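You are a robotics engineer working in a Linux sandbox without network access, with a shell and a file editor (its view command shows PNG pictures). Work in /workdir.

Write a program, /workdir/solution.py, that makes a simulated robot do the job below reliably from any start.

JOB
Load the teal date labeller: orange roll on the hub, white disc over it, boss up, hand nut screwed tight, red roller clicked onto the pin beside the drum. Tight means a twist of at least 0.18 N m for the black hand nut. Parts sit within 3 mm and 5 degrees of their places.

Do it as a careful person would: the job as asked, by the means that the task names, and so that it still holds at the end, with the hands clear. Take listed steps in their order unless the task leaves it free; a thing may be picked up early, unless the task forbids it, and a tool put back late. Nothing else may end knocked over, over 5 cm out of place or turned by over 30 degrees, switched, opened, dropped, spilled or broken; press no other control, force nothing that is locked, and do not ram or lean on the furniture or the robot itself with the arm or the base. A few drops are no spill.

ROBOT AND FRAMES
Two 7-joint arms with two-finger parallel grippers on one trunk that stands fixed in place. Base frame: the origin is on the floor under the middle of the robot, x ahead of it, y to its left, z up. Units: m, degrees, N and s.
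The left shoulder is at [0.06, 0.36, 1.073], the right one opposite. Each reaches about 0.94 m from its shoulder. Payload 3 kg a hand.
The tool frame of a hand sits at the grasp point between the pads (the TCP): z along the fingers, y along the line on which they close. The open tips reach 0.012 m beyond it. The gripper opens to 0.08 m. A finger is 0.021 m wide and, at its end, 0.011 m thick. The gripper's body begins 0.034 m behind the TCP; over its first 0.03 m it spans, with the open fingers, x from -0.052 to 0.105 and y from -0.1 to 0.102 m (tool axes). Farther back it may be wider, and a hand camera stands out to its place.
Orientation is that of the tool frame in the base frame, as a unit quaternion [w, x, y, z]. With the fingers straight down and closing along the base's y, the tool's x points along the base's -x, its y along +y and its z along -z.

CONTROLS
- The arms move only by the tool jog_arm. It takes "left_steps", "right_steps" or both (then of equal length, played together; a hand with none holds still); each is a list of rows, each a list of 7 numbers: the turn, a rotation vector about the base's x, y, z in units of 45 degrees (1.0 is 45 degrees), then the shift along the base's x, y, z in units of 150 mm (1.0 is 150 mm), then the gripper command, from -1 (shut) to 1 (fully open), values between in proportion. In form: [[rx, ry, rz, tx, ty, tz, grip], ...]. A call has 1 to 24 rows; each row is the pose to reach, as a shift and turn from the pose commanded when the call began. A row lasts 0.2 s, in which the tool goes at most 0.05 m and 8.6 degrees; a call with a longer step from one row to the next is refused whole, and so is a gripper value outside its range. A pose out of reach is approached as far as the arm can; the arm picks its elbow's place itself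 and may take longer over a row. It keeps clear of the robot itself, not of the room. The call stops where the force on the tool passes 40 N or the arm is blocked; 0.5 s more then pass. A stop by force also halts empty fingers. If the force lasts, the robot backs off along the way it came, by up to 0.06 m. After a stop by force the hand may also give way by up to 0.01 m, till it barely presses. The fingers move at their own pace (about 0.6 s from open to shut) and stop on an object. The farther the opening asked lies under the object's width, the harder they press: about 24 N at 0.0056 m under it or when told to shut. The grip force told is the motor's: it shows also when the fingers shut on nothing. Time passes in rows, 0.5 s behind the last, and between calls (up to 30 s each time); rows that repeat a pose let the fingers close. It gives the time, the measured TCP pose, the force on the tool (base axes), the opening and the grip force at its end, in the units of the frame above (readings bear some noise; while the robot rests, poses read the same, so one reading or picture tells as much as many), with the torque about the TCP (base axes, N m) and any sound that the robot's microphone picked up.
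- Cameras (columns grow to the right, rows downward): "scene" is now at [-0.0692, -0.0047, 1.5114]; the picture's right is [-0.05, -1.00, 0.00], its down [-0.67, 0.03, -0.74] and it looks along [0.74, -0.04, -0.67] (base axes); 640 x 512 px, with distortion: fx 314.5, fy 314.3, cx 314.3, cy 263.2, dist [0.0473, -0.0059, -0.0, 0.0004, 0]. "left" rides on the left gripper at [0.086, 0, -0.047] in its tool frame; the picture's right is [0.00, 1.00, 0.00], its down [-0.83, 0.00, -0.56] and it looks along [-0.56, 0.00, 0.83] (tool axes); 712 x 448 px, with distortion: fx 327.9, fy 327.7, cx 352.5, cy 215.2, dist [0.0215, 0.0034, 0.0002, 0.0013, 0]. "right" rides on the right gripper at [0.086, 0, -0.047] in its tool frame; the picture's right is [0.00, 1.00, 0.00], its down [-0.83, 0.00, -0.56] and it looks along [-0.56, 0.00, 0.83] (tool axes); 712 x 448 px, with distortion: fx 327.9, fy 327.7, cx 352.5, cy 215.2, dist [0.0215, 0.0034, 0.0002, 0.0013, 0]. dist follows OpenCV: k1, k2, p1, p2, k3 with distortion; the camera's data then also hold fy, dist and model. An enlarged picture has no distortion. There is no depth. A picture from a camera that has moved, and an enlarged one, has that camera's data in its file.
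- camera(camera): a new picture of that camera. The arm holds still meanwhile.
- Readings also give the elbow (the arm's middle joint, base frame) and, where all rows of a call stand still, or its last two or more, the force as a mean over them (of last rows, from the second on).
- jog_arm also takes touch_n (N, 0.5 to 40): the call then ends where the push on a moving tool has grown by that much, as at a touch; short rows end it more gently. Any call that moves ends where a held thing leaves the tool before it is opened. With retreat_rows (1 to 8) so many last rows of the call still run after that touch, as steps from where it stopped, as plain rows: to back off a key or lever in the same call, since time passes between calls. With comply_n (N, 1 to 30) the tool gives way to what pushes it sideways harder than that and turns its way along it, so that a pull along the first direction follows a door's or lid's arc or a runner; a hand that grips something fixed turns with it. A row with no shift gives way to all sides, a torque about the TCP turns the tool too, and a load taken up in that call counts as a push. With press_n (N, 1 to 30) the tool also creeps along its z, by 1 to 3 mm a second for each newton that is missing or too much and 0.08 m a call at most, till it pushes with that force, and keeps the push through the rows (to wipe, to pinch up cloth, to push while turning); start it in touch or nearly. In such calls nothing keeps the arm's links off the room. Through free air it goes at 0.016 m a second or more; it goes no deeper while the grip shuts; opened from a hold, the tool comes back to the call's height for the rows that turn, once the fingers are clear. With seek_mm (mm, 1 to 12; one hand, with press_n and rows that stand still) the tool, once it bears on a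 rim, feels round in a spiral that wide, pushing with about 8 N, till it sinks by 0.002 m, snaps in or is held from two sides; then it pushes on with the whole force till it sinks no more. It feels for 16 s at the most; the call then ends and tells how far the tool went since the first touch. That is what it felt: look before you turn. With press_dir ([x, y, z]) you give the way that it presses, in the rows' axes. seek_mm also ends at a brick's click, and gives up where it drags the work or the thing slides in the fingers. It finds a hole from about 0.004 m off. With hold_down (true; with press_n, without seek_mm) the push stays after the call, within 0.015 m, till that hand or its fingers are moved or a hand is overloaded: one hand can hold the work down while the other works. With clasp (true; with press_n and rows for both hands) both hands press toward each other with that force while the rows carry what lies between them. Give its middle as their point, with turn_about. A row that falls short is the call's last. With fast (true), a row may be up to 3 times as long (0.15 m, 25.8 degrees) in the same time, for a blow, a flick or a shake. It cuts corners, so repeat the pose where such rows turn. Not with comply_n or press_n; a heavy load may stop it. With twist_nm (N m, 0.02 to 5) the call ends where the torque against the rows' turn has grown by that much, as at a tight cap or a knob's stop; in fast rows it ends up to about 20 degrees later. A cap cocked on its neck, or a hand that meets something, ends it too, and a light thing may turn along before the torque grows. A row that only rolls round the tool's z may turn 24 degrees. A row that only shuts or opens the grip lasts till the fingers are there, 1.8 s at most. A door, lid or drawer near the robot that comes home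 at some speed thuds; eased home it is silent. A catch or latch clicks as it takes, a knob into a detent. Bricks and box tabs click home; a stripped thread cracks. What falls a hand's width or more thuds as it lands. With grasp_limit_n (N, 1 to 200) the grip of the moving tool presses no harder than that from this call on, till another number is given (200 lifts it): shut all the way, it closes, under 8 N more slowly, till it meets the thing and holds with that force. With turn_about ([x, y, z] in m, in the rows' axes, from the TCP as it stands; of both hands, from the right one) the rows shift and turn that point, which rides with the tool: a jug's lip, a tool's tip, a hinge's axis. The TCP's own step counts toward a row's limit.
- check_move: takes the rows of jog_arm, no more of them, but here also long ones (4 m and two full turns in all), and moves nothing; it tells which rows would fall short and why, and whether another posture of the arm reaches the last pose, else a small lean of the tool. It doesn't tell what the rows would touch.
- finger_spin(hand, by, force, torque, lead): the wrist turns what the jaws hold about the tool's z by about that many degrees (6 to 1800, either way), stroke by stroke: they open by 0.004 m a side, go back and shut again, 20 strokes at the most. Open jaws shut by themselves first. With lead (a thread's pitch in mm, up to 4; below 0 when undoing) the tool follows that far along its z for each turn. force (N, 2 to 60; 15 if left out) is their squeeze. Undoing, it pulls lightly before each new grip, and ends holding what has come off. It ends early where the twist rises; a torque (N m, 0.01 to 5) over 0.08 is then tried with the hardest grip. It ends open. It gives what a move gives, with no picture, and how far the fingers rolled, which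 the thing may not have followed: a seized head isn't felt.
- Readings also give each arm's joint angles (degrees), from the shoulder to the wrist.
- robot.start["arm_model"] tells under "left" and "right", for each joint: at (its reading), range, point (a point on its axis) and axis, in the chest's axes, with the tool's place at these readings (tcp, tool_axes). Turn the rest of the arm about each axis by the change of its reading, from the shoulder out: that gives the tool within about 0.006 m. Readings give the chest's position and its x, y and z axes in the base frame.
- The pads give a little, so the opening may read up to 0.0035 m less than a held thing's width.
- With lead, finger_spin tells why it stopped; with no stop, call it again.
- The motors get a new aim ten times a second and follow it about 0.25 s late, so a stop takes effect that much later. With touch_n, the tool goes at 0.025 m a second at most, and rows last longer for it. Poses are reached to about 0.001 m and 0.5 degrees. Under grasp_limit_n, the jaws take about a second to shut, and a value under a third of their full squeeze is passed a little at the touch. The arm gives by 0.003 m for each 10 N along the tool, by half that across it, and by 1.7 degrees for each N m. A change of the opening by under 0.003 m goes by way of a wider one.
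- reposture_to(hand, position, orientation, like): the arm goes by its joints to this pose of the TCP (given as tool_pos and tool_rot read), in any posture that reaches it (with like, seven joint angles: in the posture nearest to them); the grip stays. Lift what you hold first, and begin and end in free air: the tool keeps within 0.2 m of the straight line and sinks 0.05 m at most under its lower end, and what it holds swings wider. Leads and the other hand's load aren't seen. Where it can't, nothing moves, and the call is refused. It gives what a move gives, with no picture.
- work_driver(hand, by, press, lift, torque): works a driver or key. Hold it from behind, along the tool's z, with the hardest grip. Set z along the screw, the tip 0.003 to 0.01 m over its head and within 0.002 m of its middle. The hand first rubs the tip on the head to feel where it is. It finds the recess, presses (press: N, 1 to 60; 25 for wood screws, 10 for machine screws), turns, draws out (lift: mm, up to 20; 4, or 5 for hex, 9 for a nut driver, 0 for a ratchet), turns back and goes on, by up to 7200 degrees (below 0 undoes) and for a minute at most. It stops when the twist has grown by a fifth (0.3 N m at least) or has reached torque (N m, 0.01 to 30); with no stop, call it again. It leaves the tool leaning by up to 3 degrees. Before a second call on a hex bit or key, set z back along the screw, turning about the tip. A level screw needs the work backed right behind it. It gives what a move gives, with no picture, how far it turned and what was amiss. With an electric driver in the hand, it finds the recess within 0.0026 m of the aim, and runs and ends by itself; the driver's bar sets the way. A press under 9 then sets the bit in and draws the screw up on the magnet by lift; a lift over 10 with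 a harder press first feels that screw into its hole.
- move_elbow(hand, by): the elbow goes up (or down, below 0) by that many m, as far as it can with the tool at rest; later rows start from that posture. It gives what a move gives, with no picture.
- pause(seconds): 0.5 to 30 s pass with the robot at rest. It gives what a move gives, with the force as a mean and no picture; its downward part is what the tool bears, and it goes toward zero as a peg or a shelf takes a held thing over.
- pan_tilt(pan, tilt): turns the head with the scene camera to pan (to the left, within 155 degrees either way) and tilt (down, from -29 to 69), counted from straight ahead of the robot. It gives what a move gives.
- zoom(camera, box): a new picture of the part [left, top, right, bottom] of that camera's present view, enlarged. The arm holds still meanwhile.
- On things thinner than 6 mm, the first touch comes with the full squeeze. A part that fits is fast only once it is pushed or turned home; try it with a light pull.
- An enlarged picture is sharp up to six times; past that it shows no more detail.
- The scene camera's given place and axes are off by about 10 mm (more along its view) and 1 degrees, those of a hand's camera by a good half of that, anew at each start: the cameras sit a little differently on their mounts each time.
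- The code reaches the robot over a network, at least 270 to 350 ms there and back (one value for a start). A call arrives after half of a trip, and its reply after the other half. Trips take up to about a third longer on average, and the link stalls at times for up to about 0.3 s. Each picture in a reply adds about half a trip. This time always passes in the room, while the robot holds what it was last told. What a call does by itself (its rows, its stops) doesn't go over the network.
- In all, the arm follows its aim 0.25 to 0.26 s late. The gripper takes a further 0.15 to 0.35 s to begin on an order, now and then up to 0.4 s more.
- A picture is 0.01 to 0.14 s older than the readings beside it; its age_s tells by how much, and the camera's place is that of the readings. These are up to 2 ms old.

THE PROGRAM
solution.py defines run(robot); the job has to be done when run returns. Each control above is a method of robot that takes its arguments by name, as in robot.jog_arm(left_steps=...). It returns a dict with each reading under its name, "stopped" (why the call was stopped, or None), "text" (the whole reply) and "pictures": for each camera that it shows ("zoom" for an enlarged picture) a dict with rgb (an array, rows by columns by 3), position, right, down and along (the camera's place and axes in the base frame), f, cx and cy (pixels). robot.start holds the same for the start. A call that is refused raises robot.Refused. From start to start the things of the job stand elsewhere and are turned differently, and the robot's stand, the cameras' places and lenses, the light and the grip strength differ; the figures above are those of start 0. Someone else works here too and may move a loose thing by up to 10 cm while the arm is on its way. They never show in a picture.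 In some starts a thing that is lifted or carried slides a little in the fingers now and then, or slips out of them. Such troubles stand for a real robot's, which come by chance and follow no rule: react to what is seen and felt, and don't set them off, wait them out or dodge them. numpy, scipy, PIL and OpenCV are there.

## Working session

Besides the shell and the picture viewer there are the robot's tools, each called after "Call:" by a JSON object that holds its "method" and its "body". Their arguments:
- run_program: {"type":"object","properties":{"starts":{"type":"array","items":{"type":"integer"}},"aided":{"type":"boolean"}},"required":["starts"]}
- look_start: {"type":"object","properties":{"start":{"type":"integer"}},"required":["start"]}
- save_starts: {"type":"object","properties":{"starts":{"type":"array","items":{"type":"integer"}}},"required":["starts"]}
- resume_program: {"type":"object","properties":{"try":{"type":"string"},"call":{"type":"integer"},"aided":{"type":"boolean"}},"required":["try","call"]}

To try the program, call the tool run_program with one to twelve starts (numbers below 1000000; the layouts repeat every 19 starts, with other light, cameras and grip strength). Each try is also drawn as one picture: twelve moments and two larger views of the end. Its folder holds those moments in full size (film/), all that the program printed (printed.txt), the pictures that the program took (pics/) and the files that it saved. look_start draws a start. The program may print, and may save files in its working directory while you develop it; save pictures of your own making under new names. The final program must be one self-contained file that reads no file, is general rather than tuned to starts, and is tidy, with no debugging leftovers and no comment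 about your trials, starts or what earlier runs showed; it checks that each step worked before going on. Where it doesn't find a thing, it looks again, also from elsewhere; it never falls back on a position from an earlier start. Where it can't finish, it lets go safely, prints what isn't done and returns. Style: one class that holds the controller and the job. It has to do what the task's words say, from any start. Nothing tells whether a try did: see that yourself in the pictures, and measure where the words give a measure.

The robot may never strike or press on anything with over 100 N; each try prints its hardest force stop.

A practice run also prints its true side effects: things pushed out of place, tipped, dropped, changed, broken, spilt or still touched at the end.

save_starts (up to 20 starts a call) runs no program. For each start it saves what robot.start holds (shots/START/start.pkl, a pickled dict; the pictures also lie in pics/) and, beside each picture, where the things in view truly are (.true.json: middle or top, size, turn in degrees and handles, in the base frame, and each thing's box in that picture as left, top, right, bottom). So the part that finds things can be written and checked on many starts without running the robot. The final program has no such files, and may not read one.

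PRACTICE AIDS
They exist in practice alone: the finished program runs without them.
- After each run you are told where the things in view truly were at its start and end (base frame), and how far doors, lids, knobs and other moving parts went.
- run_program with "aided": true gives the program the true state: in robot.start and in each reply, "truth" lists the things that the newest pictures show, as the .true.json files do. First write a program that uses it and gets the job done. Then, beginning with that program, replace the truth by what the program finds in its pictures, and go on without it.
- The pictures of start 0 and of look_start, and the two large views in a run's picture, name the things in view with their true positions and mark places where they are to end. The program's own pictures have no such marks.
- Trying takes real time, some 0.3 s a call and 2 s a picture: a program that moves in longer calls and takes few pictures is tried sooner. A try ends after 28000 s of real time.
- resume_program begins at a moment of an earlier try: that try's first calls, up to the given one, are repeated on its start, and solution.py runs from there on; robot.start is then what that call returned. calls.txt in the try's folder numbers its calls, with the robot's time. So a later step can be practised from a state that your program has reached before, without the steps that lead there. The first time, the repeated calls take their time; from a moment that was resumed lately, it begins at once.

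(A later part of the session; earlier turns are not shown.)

```bash
cd /workdir && sed -n 820,1200p src/main.py; cat src/debug.py; cat dev.sh; cat tmp/edlib.py; cat tmp/vt.py; cat tmp/sh.py; cat tmp/sum.sh; cat tmp/lg.sh
```

```text
    def search(self, name, only_hand=None):
        """Look over the table, from one place after another, until that thing is found."""
        middle = self.poses['labeller'][:3, 3]
        last_seen = self.poses[name][:3, 3] if name in self.poses else self.upset.get(name, middle)
        places = [((last_seen + middle) / 2, 0), (last_seen, 50), (last_seen, -50), (middle + [0, 0.18, 0], -30),
                  (middle + [0, 0.18, 0], 30), (middle + [-0.12, 0, 0], 0), (middle + [0, -0.15, 0], -30),
                  (middle + [0, -0.15, 0], 30), (middle + [0.1, 0, 0], -70), (middle + [0.1, 0, 0], 70)]
        views = []
        for point, twist in places:
            views.append(self.look_from_above(only_hand or self.nearest_hand(point), point, twist))
            if name in self.take_stock(views[-1]):
                return
            pose = self.find_upset(views[-3:], name) if name in PARTS and len(views) >= 3 else None
            if pose is not None:
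                self.poses[name], self.upset[name] = pose, pose[:3, 3]
                return
        raise RuntimeError(f'the {name} is not to be seen')

    def take_stock(self, view):
        """Update the places of the labeller and of the parts that stand on the table; gives the names of those seen."""
        seen = []
        if self.follow_labeller(view) or self.follow_labeller(view, self.sight_labeller(view, (0.01, 0.01, 0, 0, 0, 5))):
            seen.append('labeller')
        for name in PARTS:
            if name not in [*self.fitted, *self.upset, self.load and self.load.name]:
                pose = self.find_part(view, name)
                if pose is not None:
                    self.poses[name] = pose
                    seen.append(name)
        self.map_table(view)
        return seen

    def map_table(self, view):
        """Add to the map the smooth, light surface that reaches in between the things of the job."""
        top = cv2.GaussianBlur(self.top_view(view, 0), (0, 0), 1.2)
        smooth = (cv2.morphologyEx(top, cv2.MORPH_GRADIENT, np.ones((3, 3))).max(2) < 0.05) & (top.min(2) > 0.4)
        regions = cv2.connectedComponents(cv2.erode(smooth.astype(np.uint8), None), connectivity=4)[1]
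        corners = np.vstack([apply(self.poses['labeller'], MODELS['labeller'][0].points),
                             *(pose[:3, 3] for name, pose in self.poses.items() if name in PARTS)])
        sure = cv2.fillConvexPoly(self.bare.copy(), cv2.convexHull(
            ((corners[:, :2] - GROUND[0, 0, :2]) / CELL).astype(np.int32)), 1)
        overlaps = np.bincount(regions[(sure > 0) & (regions > 0)], minlength=1)
        if overlaps.max() > 300:
            self.bare[regions == overlaps.argmax()] = 1

    def follow_labeller(self, view, guess=None):
        """Measure the labeller anew near its known pose, or near a guess; tell whether it is there.

        Its size in the picture also corrects the view's distance from it.
        """
        known, camera = self.poses['labeller'], view.camera
        pose, share = self.fit([view], 'labeller', known if guess is None else guess,
                               (0.002, 0.002, 0, 0, 0, 1.5, 0, 0, 0.0015), (0.005, 0.0025, 0.0012))
        if share < SURE:
            view.camera = camera
            return False
        for name in self.fitted + ['labeller']:
            self.poses[name] = pose @ inv(known) @ self.poses[name]
        return True

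    def find_part(self, view, name):
        """The pose of a part that stands on the table anywhere in the view, or None."""
        found = [self.place_part(view, name, frame(x, y, self.table), 0.008 if name == 'disc' else 0.024)
                 for x, y, _ in self.spots([view], name, [PARTS[name].spot[2]])[:16]]
        pose, share = max(found, key=lambda option: option[1], default=(None, 0))
        return pose if share > SURE + 0.1 else None

    def find_upset(self, views, name):
        """The pose of a part that may lie any way up, on the table or on the labeller, or None."""
        tilts = [frame(rz=yaw) @ frame(ry=tilt) @ frame(z=-PARTS[name].spot[2]) for tilt in range(0, 181, 18)
                 for yaw in np.arange(0, 360, 22 / max(np.sin(np.radians(tilt)), 0.01))]
        steps = np.arange(-0.009, 0.01, 0.003)
        rough = [self.scan(views, name, [frame(*place) @ tilt], grid(steps, steps, steps), 0.003)
                 for place in self.spots(views, name, np.arange(0.01, 0.085, 0.008))[:4] for tilt in tilts]
        starts = [pose for _, pose in sorted(rough, key=lambda option: -option[0])[:10]]
        starts += [self.find_part(view, name) for view in views] + [self.seat(name, loose=True)]
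        best, best_share = None, SURE
        for start in (start for start in starts if start is not None):
            pose, share = self.fit(views, name, start, (0.004, 0.004, 0.004, 15, 15, 15), (0.005, 0.003, 0.002, 0.001))
            points = apply(pose, POINTS[name])
            height = points[:, 2].min() - self.table
            if share > best_share and height > -0.0025 and min(height, self.distance(points, [name])) < 0.0025:
                best, best_share = pose, share
        if best is not None and name == 'roll' and slant(best) > 90:  # its two faces are alike
            return best @ frame(z=PARTS[name].height, rx=180)
        return best

    def track(self, view, name, near, spread, height_play=0.0007):
        """The pose of a part that should be about there, or None."""
        pose, share = self.place_part(view, name, near, spread, height_play)
        return pose if share > SURE else None

    def place_part(self, view, name, near, spread, height_play=0.0007):
        """The pose within spread of this one that best fits the view, with the share of its outline that is seen."""
        step = max(0.001, spread / 12)
        steps = np.arange(-spread, spread + step / 2, step)
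        spins = (0, 11, 22, 34) if name == 'nut' else (0,)
        score, pose = self.scan([view], name, [near @ frame(rz=spin) for spin in spins], grid(steps, steps, [0]), step)
        if score < 0.4:
            return pose, 0
        return self.fit([view], name, pose, (0.003, 0.003, height_play, 0, 0, 10 * (name == 'nut')),
                        (0.003, 0.002, 0.001))

    def look_past_load(self):
        """Measure the held part and the labeller in one picture; tell whether the labeller is in its place."""
        view = self.look(self.load.hand)
        self.measure_load(view)
        if not self.follow_labeller(view):
            return False
        self.measure_load(view)
        return True

    def measure_load(self, view):
        """Measure how the held part lies in the fingers, which it may have slid in."""
        name, tool = self.load.name, view.tool
        play = (0.002, 0.0005, 0.002, 1, 3, 10 * (name == 'nut'))
        pose, share = self.fit([view], name, tool @ self.load.grip, play, (0.002, 0.001), tool)
        if share < 0.8:
            tilts = [tool @ frame(ry=tilt) @ self.load.grip @ frame(rz=spin) for tilt in range(-30, 31, 5)
                     for spin in ((0, 15, 30) if name == 'nut' else (0,))]
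            shifts = grid(np.arange(-0.012, 0.0121, 0.001), [0], np.arange(-0.008, 0.0161, 0.001)) @ tool[:3, :3].T
            slid = self.fit([view], name, self.scan([view], name, tilts, shifts, 0.001)[1], play, (0.002, 0.001), tool)
            if slid[1] > max(share + 0.05, SURE + 0.05):
                pose, share = slid
        if share < 0.5:
            raise RuntimeError(f'the {name} cannot be made out between the fingers')
        self.load.grip = inv(tool) @ pose

    def top_view(self, view, height):
        """The view laid out on the map's cells, as if all that it shows were at that height over the table."""
        return self.sample(view.rgb, self.project(view, apply(inv(view.camera), GROUND + [0, 0, self.table + height])))

    def spots(self, views, name, heights):
        """Points round the labeller, at these heights, that stand out in the views the way this part does; best first."""
        contrast, radius, _ = PARTS[name].spot
        stand_out = np.zeros((len(heights), *GROUND.shape[:2]))
        for view, (level, height) in itertools.product(views, enumerate(heights)):
            top = cv2.GaussianBlur(self.top_view(view, height) @ contrast, (0, 0), radius / CELL / 2)
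            around = [np.roll(top, (round(x), round(y)), (0, 1)) for x, y, _ in lathe([(2000 * radius, 0)], sides=12) / CELL]
            stand_out[level] += np.sqrt(np.maximum(top - np.sort(around, axis=0)[-4], 0)) / len(views)
        best = stand_out.max(0) * (abs(GROUND - self.poses['labeller'][:3, 3])[..., :2].max(2) < 0.42)
        peaks = (best == cv2.dilate(best, np.ones((9, 9)))) & (best > 0.22)
        points = np.c_[GROUND[peaks][:, :2], self.table + np.array(heights)[stand_out.argmax(0)[peaks]]]
        return points[np.argsort(-best[peaks])]

    def patch(self, view, colour):
        """The outline pixels of the largest nearby patch in the labeller's teal or the crate's blue, if any."""
        r, g, b = cv2.GaussianBlur(view.rgb, (0, 0), 1.0).transpose(2, 0, 1)
        if colour is TEAL:
            mask, farthest = (g - r > 0.22 * g + 0.02) & (b > 0.7 * g) & (b < 1.15 * g), 1.0
        else:
            mask, farthest = (b - g > 0.2 * b + 0.02) & (g > 0.9 * r), 1.5
        mask = cv2.morphologyEx(mask.astype(np.uint8), cv2.MORPH_CLOSE, np.ones((5, 5), np.uint8))
        shapes = cv2.findContours(mask, cv2.RETR_EXTERNAL, cv2.CHAIN_APPROX_SIMPLE)[0]
        for shape in sorted(shapes, key=cv2.contourArea, reverse=True):
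            if (cv2.contourArea(shape) > (0.04 * view.f) ** 2
                    and norm(self.on_plane(view, shape.mean(0), self.table)[0, :2]) < farthest):
                return cv2.convexHull(shape)[:, 0].astype(float)
        return None

    def footprint(self, view, colour, height):
        """The pose of the upright box of that colour and height, its long side along x, if it is in view."""
        pixels = self.patch(view, colour)
        if pixels is None:
            return None
        low, high = (self.on_plane(view, pixels, self.table + z)[:, :2].astype(np.float32) for z in (0, height))
        area, both = cv2.intersectConvexConvex(1000 * low, 1000 * high)
        if area < 2500:
            return None
        (x, y), (length, width), angle = cv2.minAreaRect(both)
        return frame(x / 1000, y / 1000, self.table, rz=angle + 90 * (length < width))

    def sight_labeller(self, view, play):
        """The labeller's pose from its colour and outline in one view, or None."""
        rough = self.footprint(view, TEAL, 0.024)
        if rough is None:
            return None
        sight = (rough[:3, 3] - view.camera[:3, 3]) / norm(rough[:3, 3] - view.camera[:3, 3])
        fits = [self.fit([view], 'labeller', frame(*depth * sight) @ rough @ frame(rz=half), play,
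                         (0.012, 0.008, 0.004, 0.002, 0.001))
                for half in (0, 180) for depth in {-play[2], 0, play[2]}]
        pose, share = max(fits, key=lambda fit: fit[1])
        return pose if share > SURE else None

    # ------------------------------------------------------------------ outlines in pictures

    @staticmethod
    def as_view(shot, camera, hand=None, gap=0.08, tool=None):
        """A picture, balanced so that the table is white, with the pose of its camera."""
        rgb = shot['rgb'].astype(np.float32)
        pixels = rgb[::4, ::4].reshape(-1, 3)
        grey = pixels[np.ptp(pixels, axis=1) <= 0.3 * pixels.max(1)]
        level = grey.mean(1)
        white = np.median(grey[level >= np.median(level)], axis=0) if len(grey) else 128
        return Record(rgb=rgb / np.maximum(white, 20), f=shot['f'], centre=np.array([shot['cx'], shot['cy']]),
                      camera=camera, hand=hand, gap=gap, tool=tool, slopes={})

    @staticmethod
    def project(view, points):
        """Pixels of points given in the camera's frame."""
        return view.f * points[..., :2] / np.maximum(points[..., 2:], 1e-3) + view.centre

    @staticmethod
    def on_plane(view, pixels, height):
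        """Where the rays through these pixels meet a level plane."""
        rays = np.c_[(pixels - view.centre) / view.f, np.ones(len(pixels))] @ view.camera[:3, :3].T
        return view.camera[:3, 3] + rays * (height - view.camera[2, 3]) / np.minimum(rays[:, 2:], -1e-3)

    @staticmethod
    def sample(image, pixels):
        return cv2.remap(image, pixels.astype(np.float32), None, cv2.INTER_LINEAR)

    def steps(self, view, pixels, normals, contrast, blur=0.0):
        """By how much the weighted colour drops along the normals at these pixels, and changes across them."""
        blur = round(max(blur, 1.2), 1)
        if blur not in view.slopes:
            smooth = cv2.GaussianBlur(view.rgb, (0, 0), blur) * (2.5 * blur / 8)
            view.slopes[blur] = [cv2.Sobel(smooth, -1, 1, 0), cv2.Sobel(smooth, -1, 0, 1)]
        right, down = (self.sample(image, pixels) for image in view.slopes[blur])
        x, y = normals[..., :1], normals[..., 1:]
        drop, sideways = (np.where(contrast.any(-1), (slope * contrast).sum(-1), np.sqrt((slope ** 2).mean(-1)))
                          for slope in (-right * x - down * y, right * y - down * x))
        return drop, abs(sideways)

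    @staticmethod
    def screened(points, eye, planes, beyond=False):
        """Which points a convex piece hides from the eye; with beyond, also those seen against it."""
        room = -(points @ planes[:, :3].T + planes[:, 3] + 0.0002)
        rate = (eye - points) @ planes[:, :3].T
        limit = room / np.where(abs(rate) < 1e-12, 1e-12, rate)
        return np.where(rate < 0, limit, -1 if beyond else 0).max(1) < np.where(rate >= 0, limit, 1).min(1)

    @staticmethod
    def fingers(gap):
        """The two fingers as convex pieces in the tool's frame."""
        tip = grid([-0.012, 0.012], [gap / 2 - 0.002, gap / 2 + 0.013], [0.013])
        root = grid([-0.014, 0.014], [gap / 2 - 0.002, gap / 2 + 0.034], [-0.05])
        return [solid(np.vstack([tip, root]) * [1, side, 1]) for side in (1, -1)]

    def outline(self, view, name, pose):
        """The visible edge points of a thing (in its own frame), their outward normals and contrasts."""
        to_camera = inv(view.camera) @ pose
        eye = inv(to_camera)[:3, 3]
        screens = [(inv(place) @ pose, piece) for other, place in self.poses.items() if other != name
                   for piece in MODELS[other]]
        if view.hand:
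            screens += [(inv(view.tool) @ pose, piece) for piece in self.fingers(view.gap)]
        if self.load and self.load.hand == view.hand and self.load.name != name:
            screens += [(inv(view.tool @ self.load.grip) @ pose, piece) for piece in MODELS[self.load.name]]
        edges = []
        for piece in MODELS[name]:
            if piece.contrast is None or piece.facing * (eye[2] - piece.points[0, 2]) < 0:
                continue
            seen = apply(to_camera, piece.points)
< truncated lines 255-272 >
...er.planes, beyond=name in ('nut', 'roller'))
            for into, other in screens:
                if other.planes is not None:
                    keep[keep] = ~self.screened(apply(into, points[keep]), apply(into, eye), other.planes)
            edges.append(np.c_[points, normals, np.tile(piece.contrast, (len(points), 1))][keep])
        edges = np.vstack(edges)
        return edges[:, :3], edges[:, 3:5], edges[:, 5:]

    @staticmethod
    def scale(view, pose):
        """Pixels per metre at a thing's distance."""
        return view.f / max((inv(view.camera) @ pose)[2, 3], 0.08)

    def scan(self, views, name, poses, shifts, step):
        """The best of these poses, each moved by each of the shifts, with how well edges follow it."""
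        best, faint = (-1.0, poses[0]), 0.015 if name == 'disc' else 0.06
        for pose in poses:
            scores = np.zeros(len(shifts))
            for view in views:
                points, normals, contrast = (part[::2] for part in self.outline(view, name, pose))
                if len(points) >= 8:
                    pixels = self.project(view, apply(inv(view.camera), apply(pose, points) + shifts[:, None]))
                    drop, sideways = self.steps(view, pixels, normals, contrast, 0.6 * step * self.scale(view, poses[0]))
                    scores += (np.maximum(drop - sideways, 0) / np.sqrt(drop ** 2 + sideways ** 2 + faint ** 2)).mean(1)
            if scores.max() / len(views) > best[0]:
                best = (scores.max() / len(views), frame(*shifts[scores.argmax()]) @ pose)
        return best

    def match(self, view, name, pose, reach):
        """Edges of the picture within reach of the outline: its points, their normals, the edges' pixels."""
        points, normals, contrast = self.outline(view, name, pose)
        if not len(points):
            return points, normals, normals, 0
        pixels = self.project(view, apply(inv(view.camera) @ pose, points))
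        span = np.ceil(max(reach * self.scale(view, pose), 1.5)) + 0.5
        offsets = np.arange(-span, span + 0.1, 0.5)
        across = pixels[:, None] + offsets[:, None] * normals[:, None]
        drop, sideways = self.steps(view, across, normals[:, None], contrast[:, None])
        before, middle, after = drop[:, :-2], drop[:, 1:-1], drop[:, 2:]
        peaks = np.where((middle >= before) & (middle > after) & (middle > 1.5 * sideways[:, 1:-1]), middle, 0)
        chosen = np.arange(len(points)), (peaks * (1 - 0.5 * (offsets[1:-1] / span) ** 2)).argmax(1)
        bend = np.minimum(before - 2 * middle + after, -1e-9)
        offset = offsets[1:-1][chosen[1]] + 0.25 * ((before - after) / bend)[chosen]
        found = peaks[chosen] > (0.012 if name == 'disc' else 0.03)
        return points[found], normals[found], (pixels + offset[:, None] * normals)[found], len(points)

    def fit(self, views, name, pose, play, reaches, axes=np.eye(4)):
        """Refine a pose until its outline lies on the pictures' edges; also gives the share that does.

        play: how far it may shift along and turn about the given axes; six more values free
        the mount of the views' camera as well.
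        """
        play = np.r_[play, np.zeros(12 - len(play))]
        free = np.flatnonzero(play)
        pivot = frame(*pose[:3, 3]) @ frame(0, 0, 0, *turn(np.eye(4), axes))
        cameras = [view.camera for view in views]
        change = np.zeros(12)

        def placed(change):
            return pivot @ frame(*change[:6]) @ inv(pivot) @ pose

        def misses(change):
            thing, mount = placed(change), frame(*change[6:])
            return np.concatenate([
                ((self.project(view, apply(inv(camera @ mount) @ thing, points)) - pixels) * normals).sum(1)
                for view, camera, (points, normals, pixels, _) in zip(views, cameras, matches)])

        for reach in reaches:
            matches = [self.match(view, name, placed(change), reach) for view in views]
            soft = max(0.6, reach * self.scale(views[0], pose) / 5)
            for _ in range(4):
                miss = misses(change)
                rates = np.stack([misses(change + 1e-3 * play * (np.arange(12) == k)) - miss for k in free], 1) / 1e-3
                weighted = rates.T / (soft ** 2 + miss ** 2) / 10
                change[free] -= play[free] * np.linalg.solve(weighted @ rates + np.eye(len(free)),
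                                                             weighted @ miss + change[free] / play[free])
            for view, camera in zip(views, cameras):
                view.camera = camera @ frame(*change[6:])
        close = abs(misses(change)) < max(1.2, 0.0006 * self.scale(views[0], pose))
        return placed(change), close.sum() / max(sum(match[3] for match in matches), 24 * len(views))


def run(robot):
    LabellerJob(robot).run()


# ---- development wrapper ----
import pickle as _pk, traceback as _tb, time as _tm
np.set_printoptions(precision=4, suppress=True, linewidth=220)
import builtins as _bi
_F=open('debug.txt','w')
def print(*a):
    _bi.print(*a,file=_F,flush=True)
    if str(a[0]).startswith(('Not done','The labeller is loaded','CRASH')): _bi.print(*a)
def _d(T): return 'None' if T is None else f'{(T[:3,3]*1000).round(1)} yaw {heading(T):.1f} slant {slant(T):.1f}'
_N={'labeller':'date labeller','roll':'orange label roll','disc':'white guide disc','nut':'black hand nut','roller':'red ink roller','crate':'picking crate'}
DROPS={}
class Dev(LabellerJob):
    def __init__(s,robot):
        super().__init__(robot); s.log=[]; s.truth={}; s.ncall=0; s.quiet=False
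        s.rng=np.random.default_rng(int(abs(robot.start['left_force'][0]*1000+robot.start['left_tool_pos'][0]*1e5))); s.drops={k:s.rng.choice(v) for k,v in DROPS.items()}
        for nm in ('jog_arm','zoom','pan_tilt','pause','check_move','camera'):
            def wrap(f,nm=nm):
                def g(**k):
                    r=f(**k); s.ncall+=1
                    for t in r.get('truth',[]) or []: s.truth[t['name']]=t
                    s.lastreply=r; s.t=r.get('time',getattr(s,'t',0)); return r
                return g
            if not hasattr(s,'_R'): s._R=Record(start=robot.start,Refused=robot.Refused)
            setattr(s._R,nm,wrap(getattr(robot,nm)))
        s.robot=s._R
    def tr(s,name):
        t=s.truth.get(_N.get(name,'picking crate')); return '' if not t else f"truth {t['centre']} yaw {t.get('yaw')} tilt {t.get('tilt')} {t.get('foot_top_z')}"
    def jog(s,hand,poses,**o):
        try: return super().jog(hand,poses,**o)
        finally:
            r=s.lastreply; T=s.tools[hand]; extra={k:v for k,v in s.lastreply.items() if k not in s.robot.start and 'mean' not in k and 'allow' not in k and k!='truth'}
            if 'right_force' not in r: print('   REFUSED',o)
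            elif not s.quiet or r['stopped'] or 'twist_nm' in o:
                print(f"   c{s.ncall} t{r['time']} {hand[0]} n{len(poses)} {o or ''} at {(T[:3,3]*1000).round(1)} yaw {heading(T):.0f} err {((T[:3,3]-poses[-1][:3,3])*1000).round(1)} {norm(turn(T,poses[-1])):.1f} F{r[hand+'_force']} T{r[hand+'_wrist_torque']} gap {r[hand+'_finger_gap']} {r[hand+'_grip_force']} {(r['stopped'] or '')[:70]} { {k:v for k,v in extra.items() if 'stopped' not in k} or ''}")
    def look(s,c):
        v=super().look(c)
        s.log.append(dict(cam=c,shot={k:s.lastreply['pictures']['zoom'][k] for k in ('rgb','f','cx','cy')},camera=v.camera.copy(),tool=v.tool,gap=v.gap,poses={k:p.copy() for k,p in s.poses.items()},load=s.load and dict(vars(s.load)),fitted=list(s.fitted),bare=np.packbits(s.bare),table=s.table,truth=dict(s.truth),call=s.ncall,mounts=dict(s.corrections),who=[f.name for f in _tb.extract_stack() if f.name not in ('look','look_past_load')][-1]))
        print(f'  LOOK {len(s.log)-1} c{s.ncall} {c} {s.log[-1]["who"]}'); return v
    def fit(s,views,name,pose,play,*a,**k):
        r=super().fit(views,name,pose,play,*a,**k); who=_tb.extract_stack(limit=4)
        if not (who[-2].name=='measure_load' and r[1]>0.8 and norm(r[0][:3,3]-pose[:3,3])<0.0004) and 'find_part' not in [w.name for w in who] and 'find_upset' not in [w.name for w in who] and 'sight_labeller' not in [w.name for w in who]:
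            print(f'  fit {name} [{who[-2].name}] {_d(r[0])} share {r[1]:.2f} moved {((r[0][:3,3]-pose[:3,3])*1000).round(1)} {s.tr(name)}')
        return r
    def find_part(s,v,name):
        r=super().find_part(v,name); print('  find',name,_d(r),s.tr(name)); return r
    def measure_load(s,v):
        g=s.load.grip.copy(); super().measure_load(v); n=s.load.grip
        if norm(n[:3,3]-g[:3,3])>0.0008 or norm(turn(g,n))>2: print('  LOAD',s.load.name,'change',((n[:3,3]-g[:3,3])*1000).round(1),turn(g,n).round(1),'now',(n[:3,3]*1000).round(1))
    def calibrate(s,v,table_play):
        super().calibrate(v,table_play); print('  table',round(s.table,4))
    def feel_table_height(s,h):
        super().feel_table_height(h); print('  felt table',round(s.table,4))
    def plan(s,name):
        t=_tm.time(); r=super().plan(name); print('  PLAN',name,r.hand,'lean %.0f'%s.upright_lean(inv(r.tool)),'yaw %.0f'%heading(r.tool),'direct' if r.direct else 'VIA TABLE','cost %.1f'%r.cost,'%.1fs'%(_tm.time()-t)); return r
    def bare_spot(s):
        t=_tm.time(); r=super().bare_spot(); print('  SPOT',_d(r),'lean %.0f'%s.upright_lean(inv(r)),'needed %.0f'%s.upright_lean(s.load.grip),'%.1fs'%(_tm.time()-t)); return r
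    def find_upset(s,vs,name):
        t=_tm.time(); r=super().find_upset(vs,name); print('  UPSET',name,_d(r),'mid',r is not None and (apply(r,[0,0,PARTS[name].height/2])*1000).round(1),s.tr(name),'%.1fs'%(_tm.time()-t)); return r
    def insert(s):
        name,hand=s.load.name,s.load.hand
        if name in s.drops:
            mode=s.drops.pop(name); here=s.tools[hand]; rng=s.rng
            goal=raised(s.stance_at_seat(name,hand,s.load.grip).tool,s.entry(name)+HOVER)
            if mode=='way':
                goal=goal.copy(); d=here[:2,3]-goal[:2,3]; goal[:2,3]+=d/norm(d)*min(rng.uniform(0,0.09),norm(d))
            else:
                p=s.poses['labeller'][:3,3]+[rng.uniform(-0.02,0.02),rng.uniform(0.17,0.2),0.08]
                goal=frame(*p)@s.leaning(rng.uniform(-60,60),0); goal=s.drawn_in(hand,goal)
                if mode=='tip': goal=goal@frame(ry=-55)
                if mode=='flip': goal=raised(goal,0.06)@frame(ry=-88)
            s.travel(hand,goal); print('DROP',name,mode,_d(s.tools[hand]))
            s.let_go(); del s.poses[name]; raise RuntimeError('dropped on purpose')
        super().insert()
    def sweep(s,*a):
        r=super().sweep(*a); print('  SWEEP',r[0],'lean %.0f'%s.upright_lean(r[1]),r[2:]); return r
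    def stroke(s,*a,**k):
        s.quiet=True
        try:
            r=super().stroke(*a,**k)
            if r: print('  TWISTS',r)
            return r
        finally: s.quiet=False
def run(robot):
    j=Dev(robot); t=_tm.time()
    try: j.run()
    except Exception: print('CRASH',_tb.format_exc())
    finally:
        _pk.dump(j.log,open('log.pkl','wb')); print('real',round(_tm.time()-t),'cpu',round(_tm.process_time()),'calls',j.ncall,'sim',j.t)
#!/bin/sh
cat /workdir/src/main.py /workdir/src/debug.py > /workdir/solution.py; python3 -m py_compile /workdir/solution.py
import re
s=open('src/main.py').read()
def rep(old,new,count=1):
    global s
    assert s.count(old)==count,(s.count(old),old)
    s=s.replace(old,new)
def method(name,new):
    """replace a whole method (with its decorator) by new text"""
    global s
    m=re.search(r'(    @staticmethod\n)?    def '+name+r'\(.*?(?=\n    @staticmethod|\n    def |\n    # ---|\n\ndef )',s,re.S)
    assert m,name
    s=s[:m.start()]+new.lstrip('\n')+s[m.end()+(0 if new else 1):]

import sys,pickle,time; sys.path.insert(0,'src'); sys.path.insert(0,'tmp')
import importlib, main
from main import *
np.set_printoptions(precision=4, suppress=True, linewidth=200)
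a=np.radians(34.22); NOM=np.eye(4); NOM[:3,:3]=np.array([[0,1,0],[-np.cos(a),0,-np.sin(a)],[-np.sin(a),0,np.cos(a)]]).T; NOM[:3,3]=[0.086,0,-0.047]
def job():
    j=LabellerJob.__new__(LabellerJob); j.poses={}; j.table=0.85; j.load=None; j.fitted=[]; j.upset={}; j.tried=[]; j.bare=np.zeros(GROUND.shape[:2],np.uint8); return j
def shotcam(s):
    T=np.eye(4); T[:3,:3]=Rotation.from_matrix(np.array([s['right'],s['down'],s['along']]).T).as_matrix(); T[:3,3]=s['position']; return T
def mk(e,mount=NOM,gap=0.08):
    tag,h,pose,s=e
    if h=='scene': return LabellerJob.as_view(s,shotcam(s))
    T=np.eye(4); T[:3,:3]=pose[1].as_matrix(); T[:3,3]=pose[0]
    return LabellerJob.as_view(s,T@mount,h,gap,T)
def show(j,v,items,text=''):
    im=(np.clip(v.rgb[...,::-1]*0.65,0,1)**0.8*255).astype(np.uint8).copy()
    for name,pose in items:
        if pose is None: continue
        if name=='crate': name='crate walls'
        P,n,c=j.outline(v,name,pose)
        for u in j.project(v,apply(inv(v.camera)@pose,P)): cv2.circle(im,tuple(np.round(u).astype(int)),0,(0,255,255),-1)
    cv2.putText(im,text,(3,18),0,0.6,(0,255,0),2); return cv2.resize(im,(712,449))
def mont(ims,cols,sc=1,out='tmp/m.png'):
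    ims=list(ims)
    while len(ims)%cols: ims.append(ims[0]*0)
    cv2.imwrite(out,cv2.resize(np.vstack([np.hstack(ims[i:i+cols]) for i in range(0,len(ims),cols)]),None,fx=sc,fy=sc,interpolation=cv2.INTER_AREA))
def desc(T): return None if T is None else f'{(T[:3,3]*1000).round(1)} {turn(np.eye(4),T).round(1)}'
def replay(e):
    j=job(); j.poses={k:p.copy() for k,p in e['poses'].items()}; j.table=e['table']; j.fitted=list(e['fitted']); j.load=e['load'] and Record(**e['load']); j.mounts=e['mounts']
    v=LabellerJob.as_view(e['shot'],e['camera'].copy(),None if e['cam']=='scene' else e['cam'],e['gap'],e['tool'])
    return j,v
def rlog(run):
    import glob
    return pickle.load(open(glob.glob(f'runs/{run}*/log.pkl')[0],'rb'))
import sys; sys.path.insert(0,'tmp')
from vt import *
run,cols,sc=sys.argv[1],int(sys.argv[2]),float(sys.argv[3]); log=rlog(run); ims=[]
for a in sys.argv[4:]:
    raw=a.endswith('r'); i=int(a.rstrip('r')); e=log[i]; j,v=replay(e)
    items=list(j.poses.items())+([(j.load.name,v.tool@j.load.grip)] if j.load and v.hand==j.load.hand else [])
    ims.append(show(j,v,[] if raw else items,f"{i} {e['who']}"))
mont(ims,cols,sc)
#!/bin/sh
for d in runs/$1_start*; do echo "== ${d#runs/}: $(grep -c 'snap' $d/debug.txt) snaps, $(grep -c seek_mm $d/debug.txt) seeks; $(tail -1 $d/debug.txt) tw $(grep TWISTS $d/debug.txt | tail -1 | cut -c9-90)"; grep -v -e '^ ' -e '^Done' -e '^real' -e 'is loaded' $d/debug.txt | sed 's/Trying to [^:]*: //' | cut -c1-130 | uniq -c; grep "LOAD" $d/debug.txt | awk -F'[][]' '{split($2,a," "); if (a[1]^2+a[2]^2+a[3]^2>9) print}' | cut -c1-100;  done
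#!/bin/sh
# usage: lg.sh run from to
f=$(ls runs/$1*/debug.txt 2>/dev/null || ls runs/$1*/printed.txt)
sed -n "$2,$3p" $f | sed -e 's/ T\[[^]]*\]//' -e 's/stopped in row \([0-9]*\) (\w* hand):/STOP \1/' -e "s/'press_dir': \[0, 0, -1\]//" | cut -c1-${4:-190}
```

```bash
cd /workdir && sed -n 1070,1094p src/main.py; grep -n "LOOK 3[3-9]\|LOOK 4[0-6]" runs/021_start49/debug.txt | head -20; python3 tmp/sh.py 021_start49 2 1 35 36 36r 37r
```

```text
        for piece in MODELS[name]:
            if piece.contrast is None or piece.facing * (eye[2] - piece.points[0, 2]) < 0:
                continue
            seen = apply(to_camera, piece.points)
            seen = Rotation.align_vectors([0, 0, 1], seen.mean(0))[0].apply(seen)
            flat = self.project(view, seen)
            loop = cv2.convexHull(flat.astype(np.float32), returnPoints=False)[:, 0]
            loop = np.r_[loop, loop[0]]
            along = np.r_[0, np.cumsum(norm(np.diff(flat[loop], axis=0), axis=1))]
            marks = np.linspace(0, along[-1], int(np.clip(along[-1] / 3, 24, 800)), endpoint=False)
            points, ahead, behind = (np.stack([np.interp(marks + shift, along, piece.points[loop, k], period=along[-1])
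                                               for k in range(3)], 1) for shift in (0, 1, -1))
            tangent = self.project(view, apply(to_camera, ahead)) - self.project(view, apply(to_camera, behind))
            normals = tangent[:, ::-1] * [1, -1] / np.maximum(norm(tangent, axis=1, keepdims=True), 1e-9)
            pixels = self.project(view, apply(to_camera, points))
            keep = ((pixels > 5) & (pixels < np.array(view.rgb.shape[1::-1]) - 6)).all(1)
            if piece.contrast is TEAL:  # seen edge-on, the plate's sides mirror the table
                sight = np.cross(points - eye, ahead - behind)
                keep &= (points[:, 2] > 0.015) | (abs(sight[:, 2]) > 0.3 * norm(sight, axis=1))
            for other in MODELS[name]:
                if other is not piece and other.planes is not None:
                    keep[keep] = ~self.screened(points[keep], eye, other.planes, beyond=name in ('nut', 'roller'))
            for into, other in screens:
                if other.planes is not None:
                    keep[keep] = ~self.screened(apply(into, points[keep]), apply(into, eye), other.planes)
188:  LOOK 33 c115 right look_from_above
198:  LOOK 34 c121 left pick
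203:  LOOK 35 c125 left pick
211:  LOOK 36 c132 left hover
221:  LOOK 37 c135 left hover
230:  LOOK 38 c139 left hover
233:  LOOK 39 c141 left hover
239:  LOOK 40 c143 left hover
246:  LOOK 41 c146 left hover
253:  LOOK 42 c148 left hover
257:  LOOK 43 c150 left hover
262:  LOOK 44 c154 left insert
273:  LOOK 45 c158 left hover
281:  LOOK 46 c160 left hover
```

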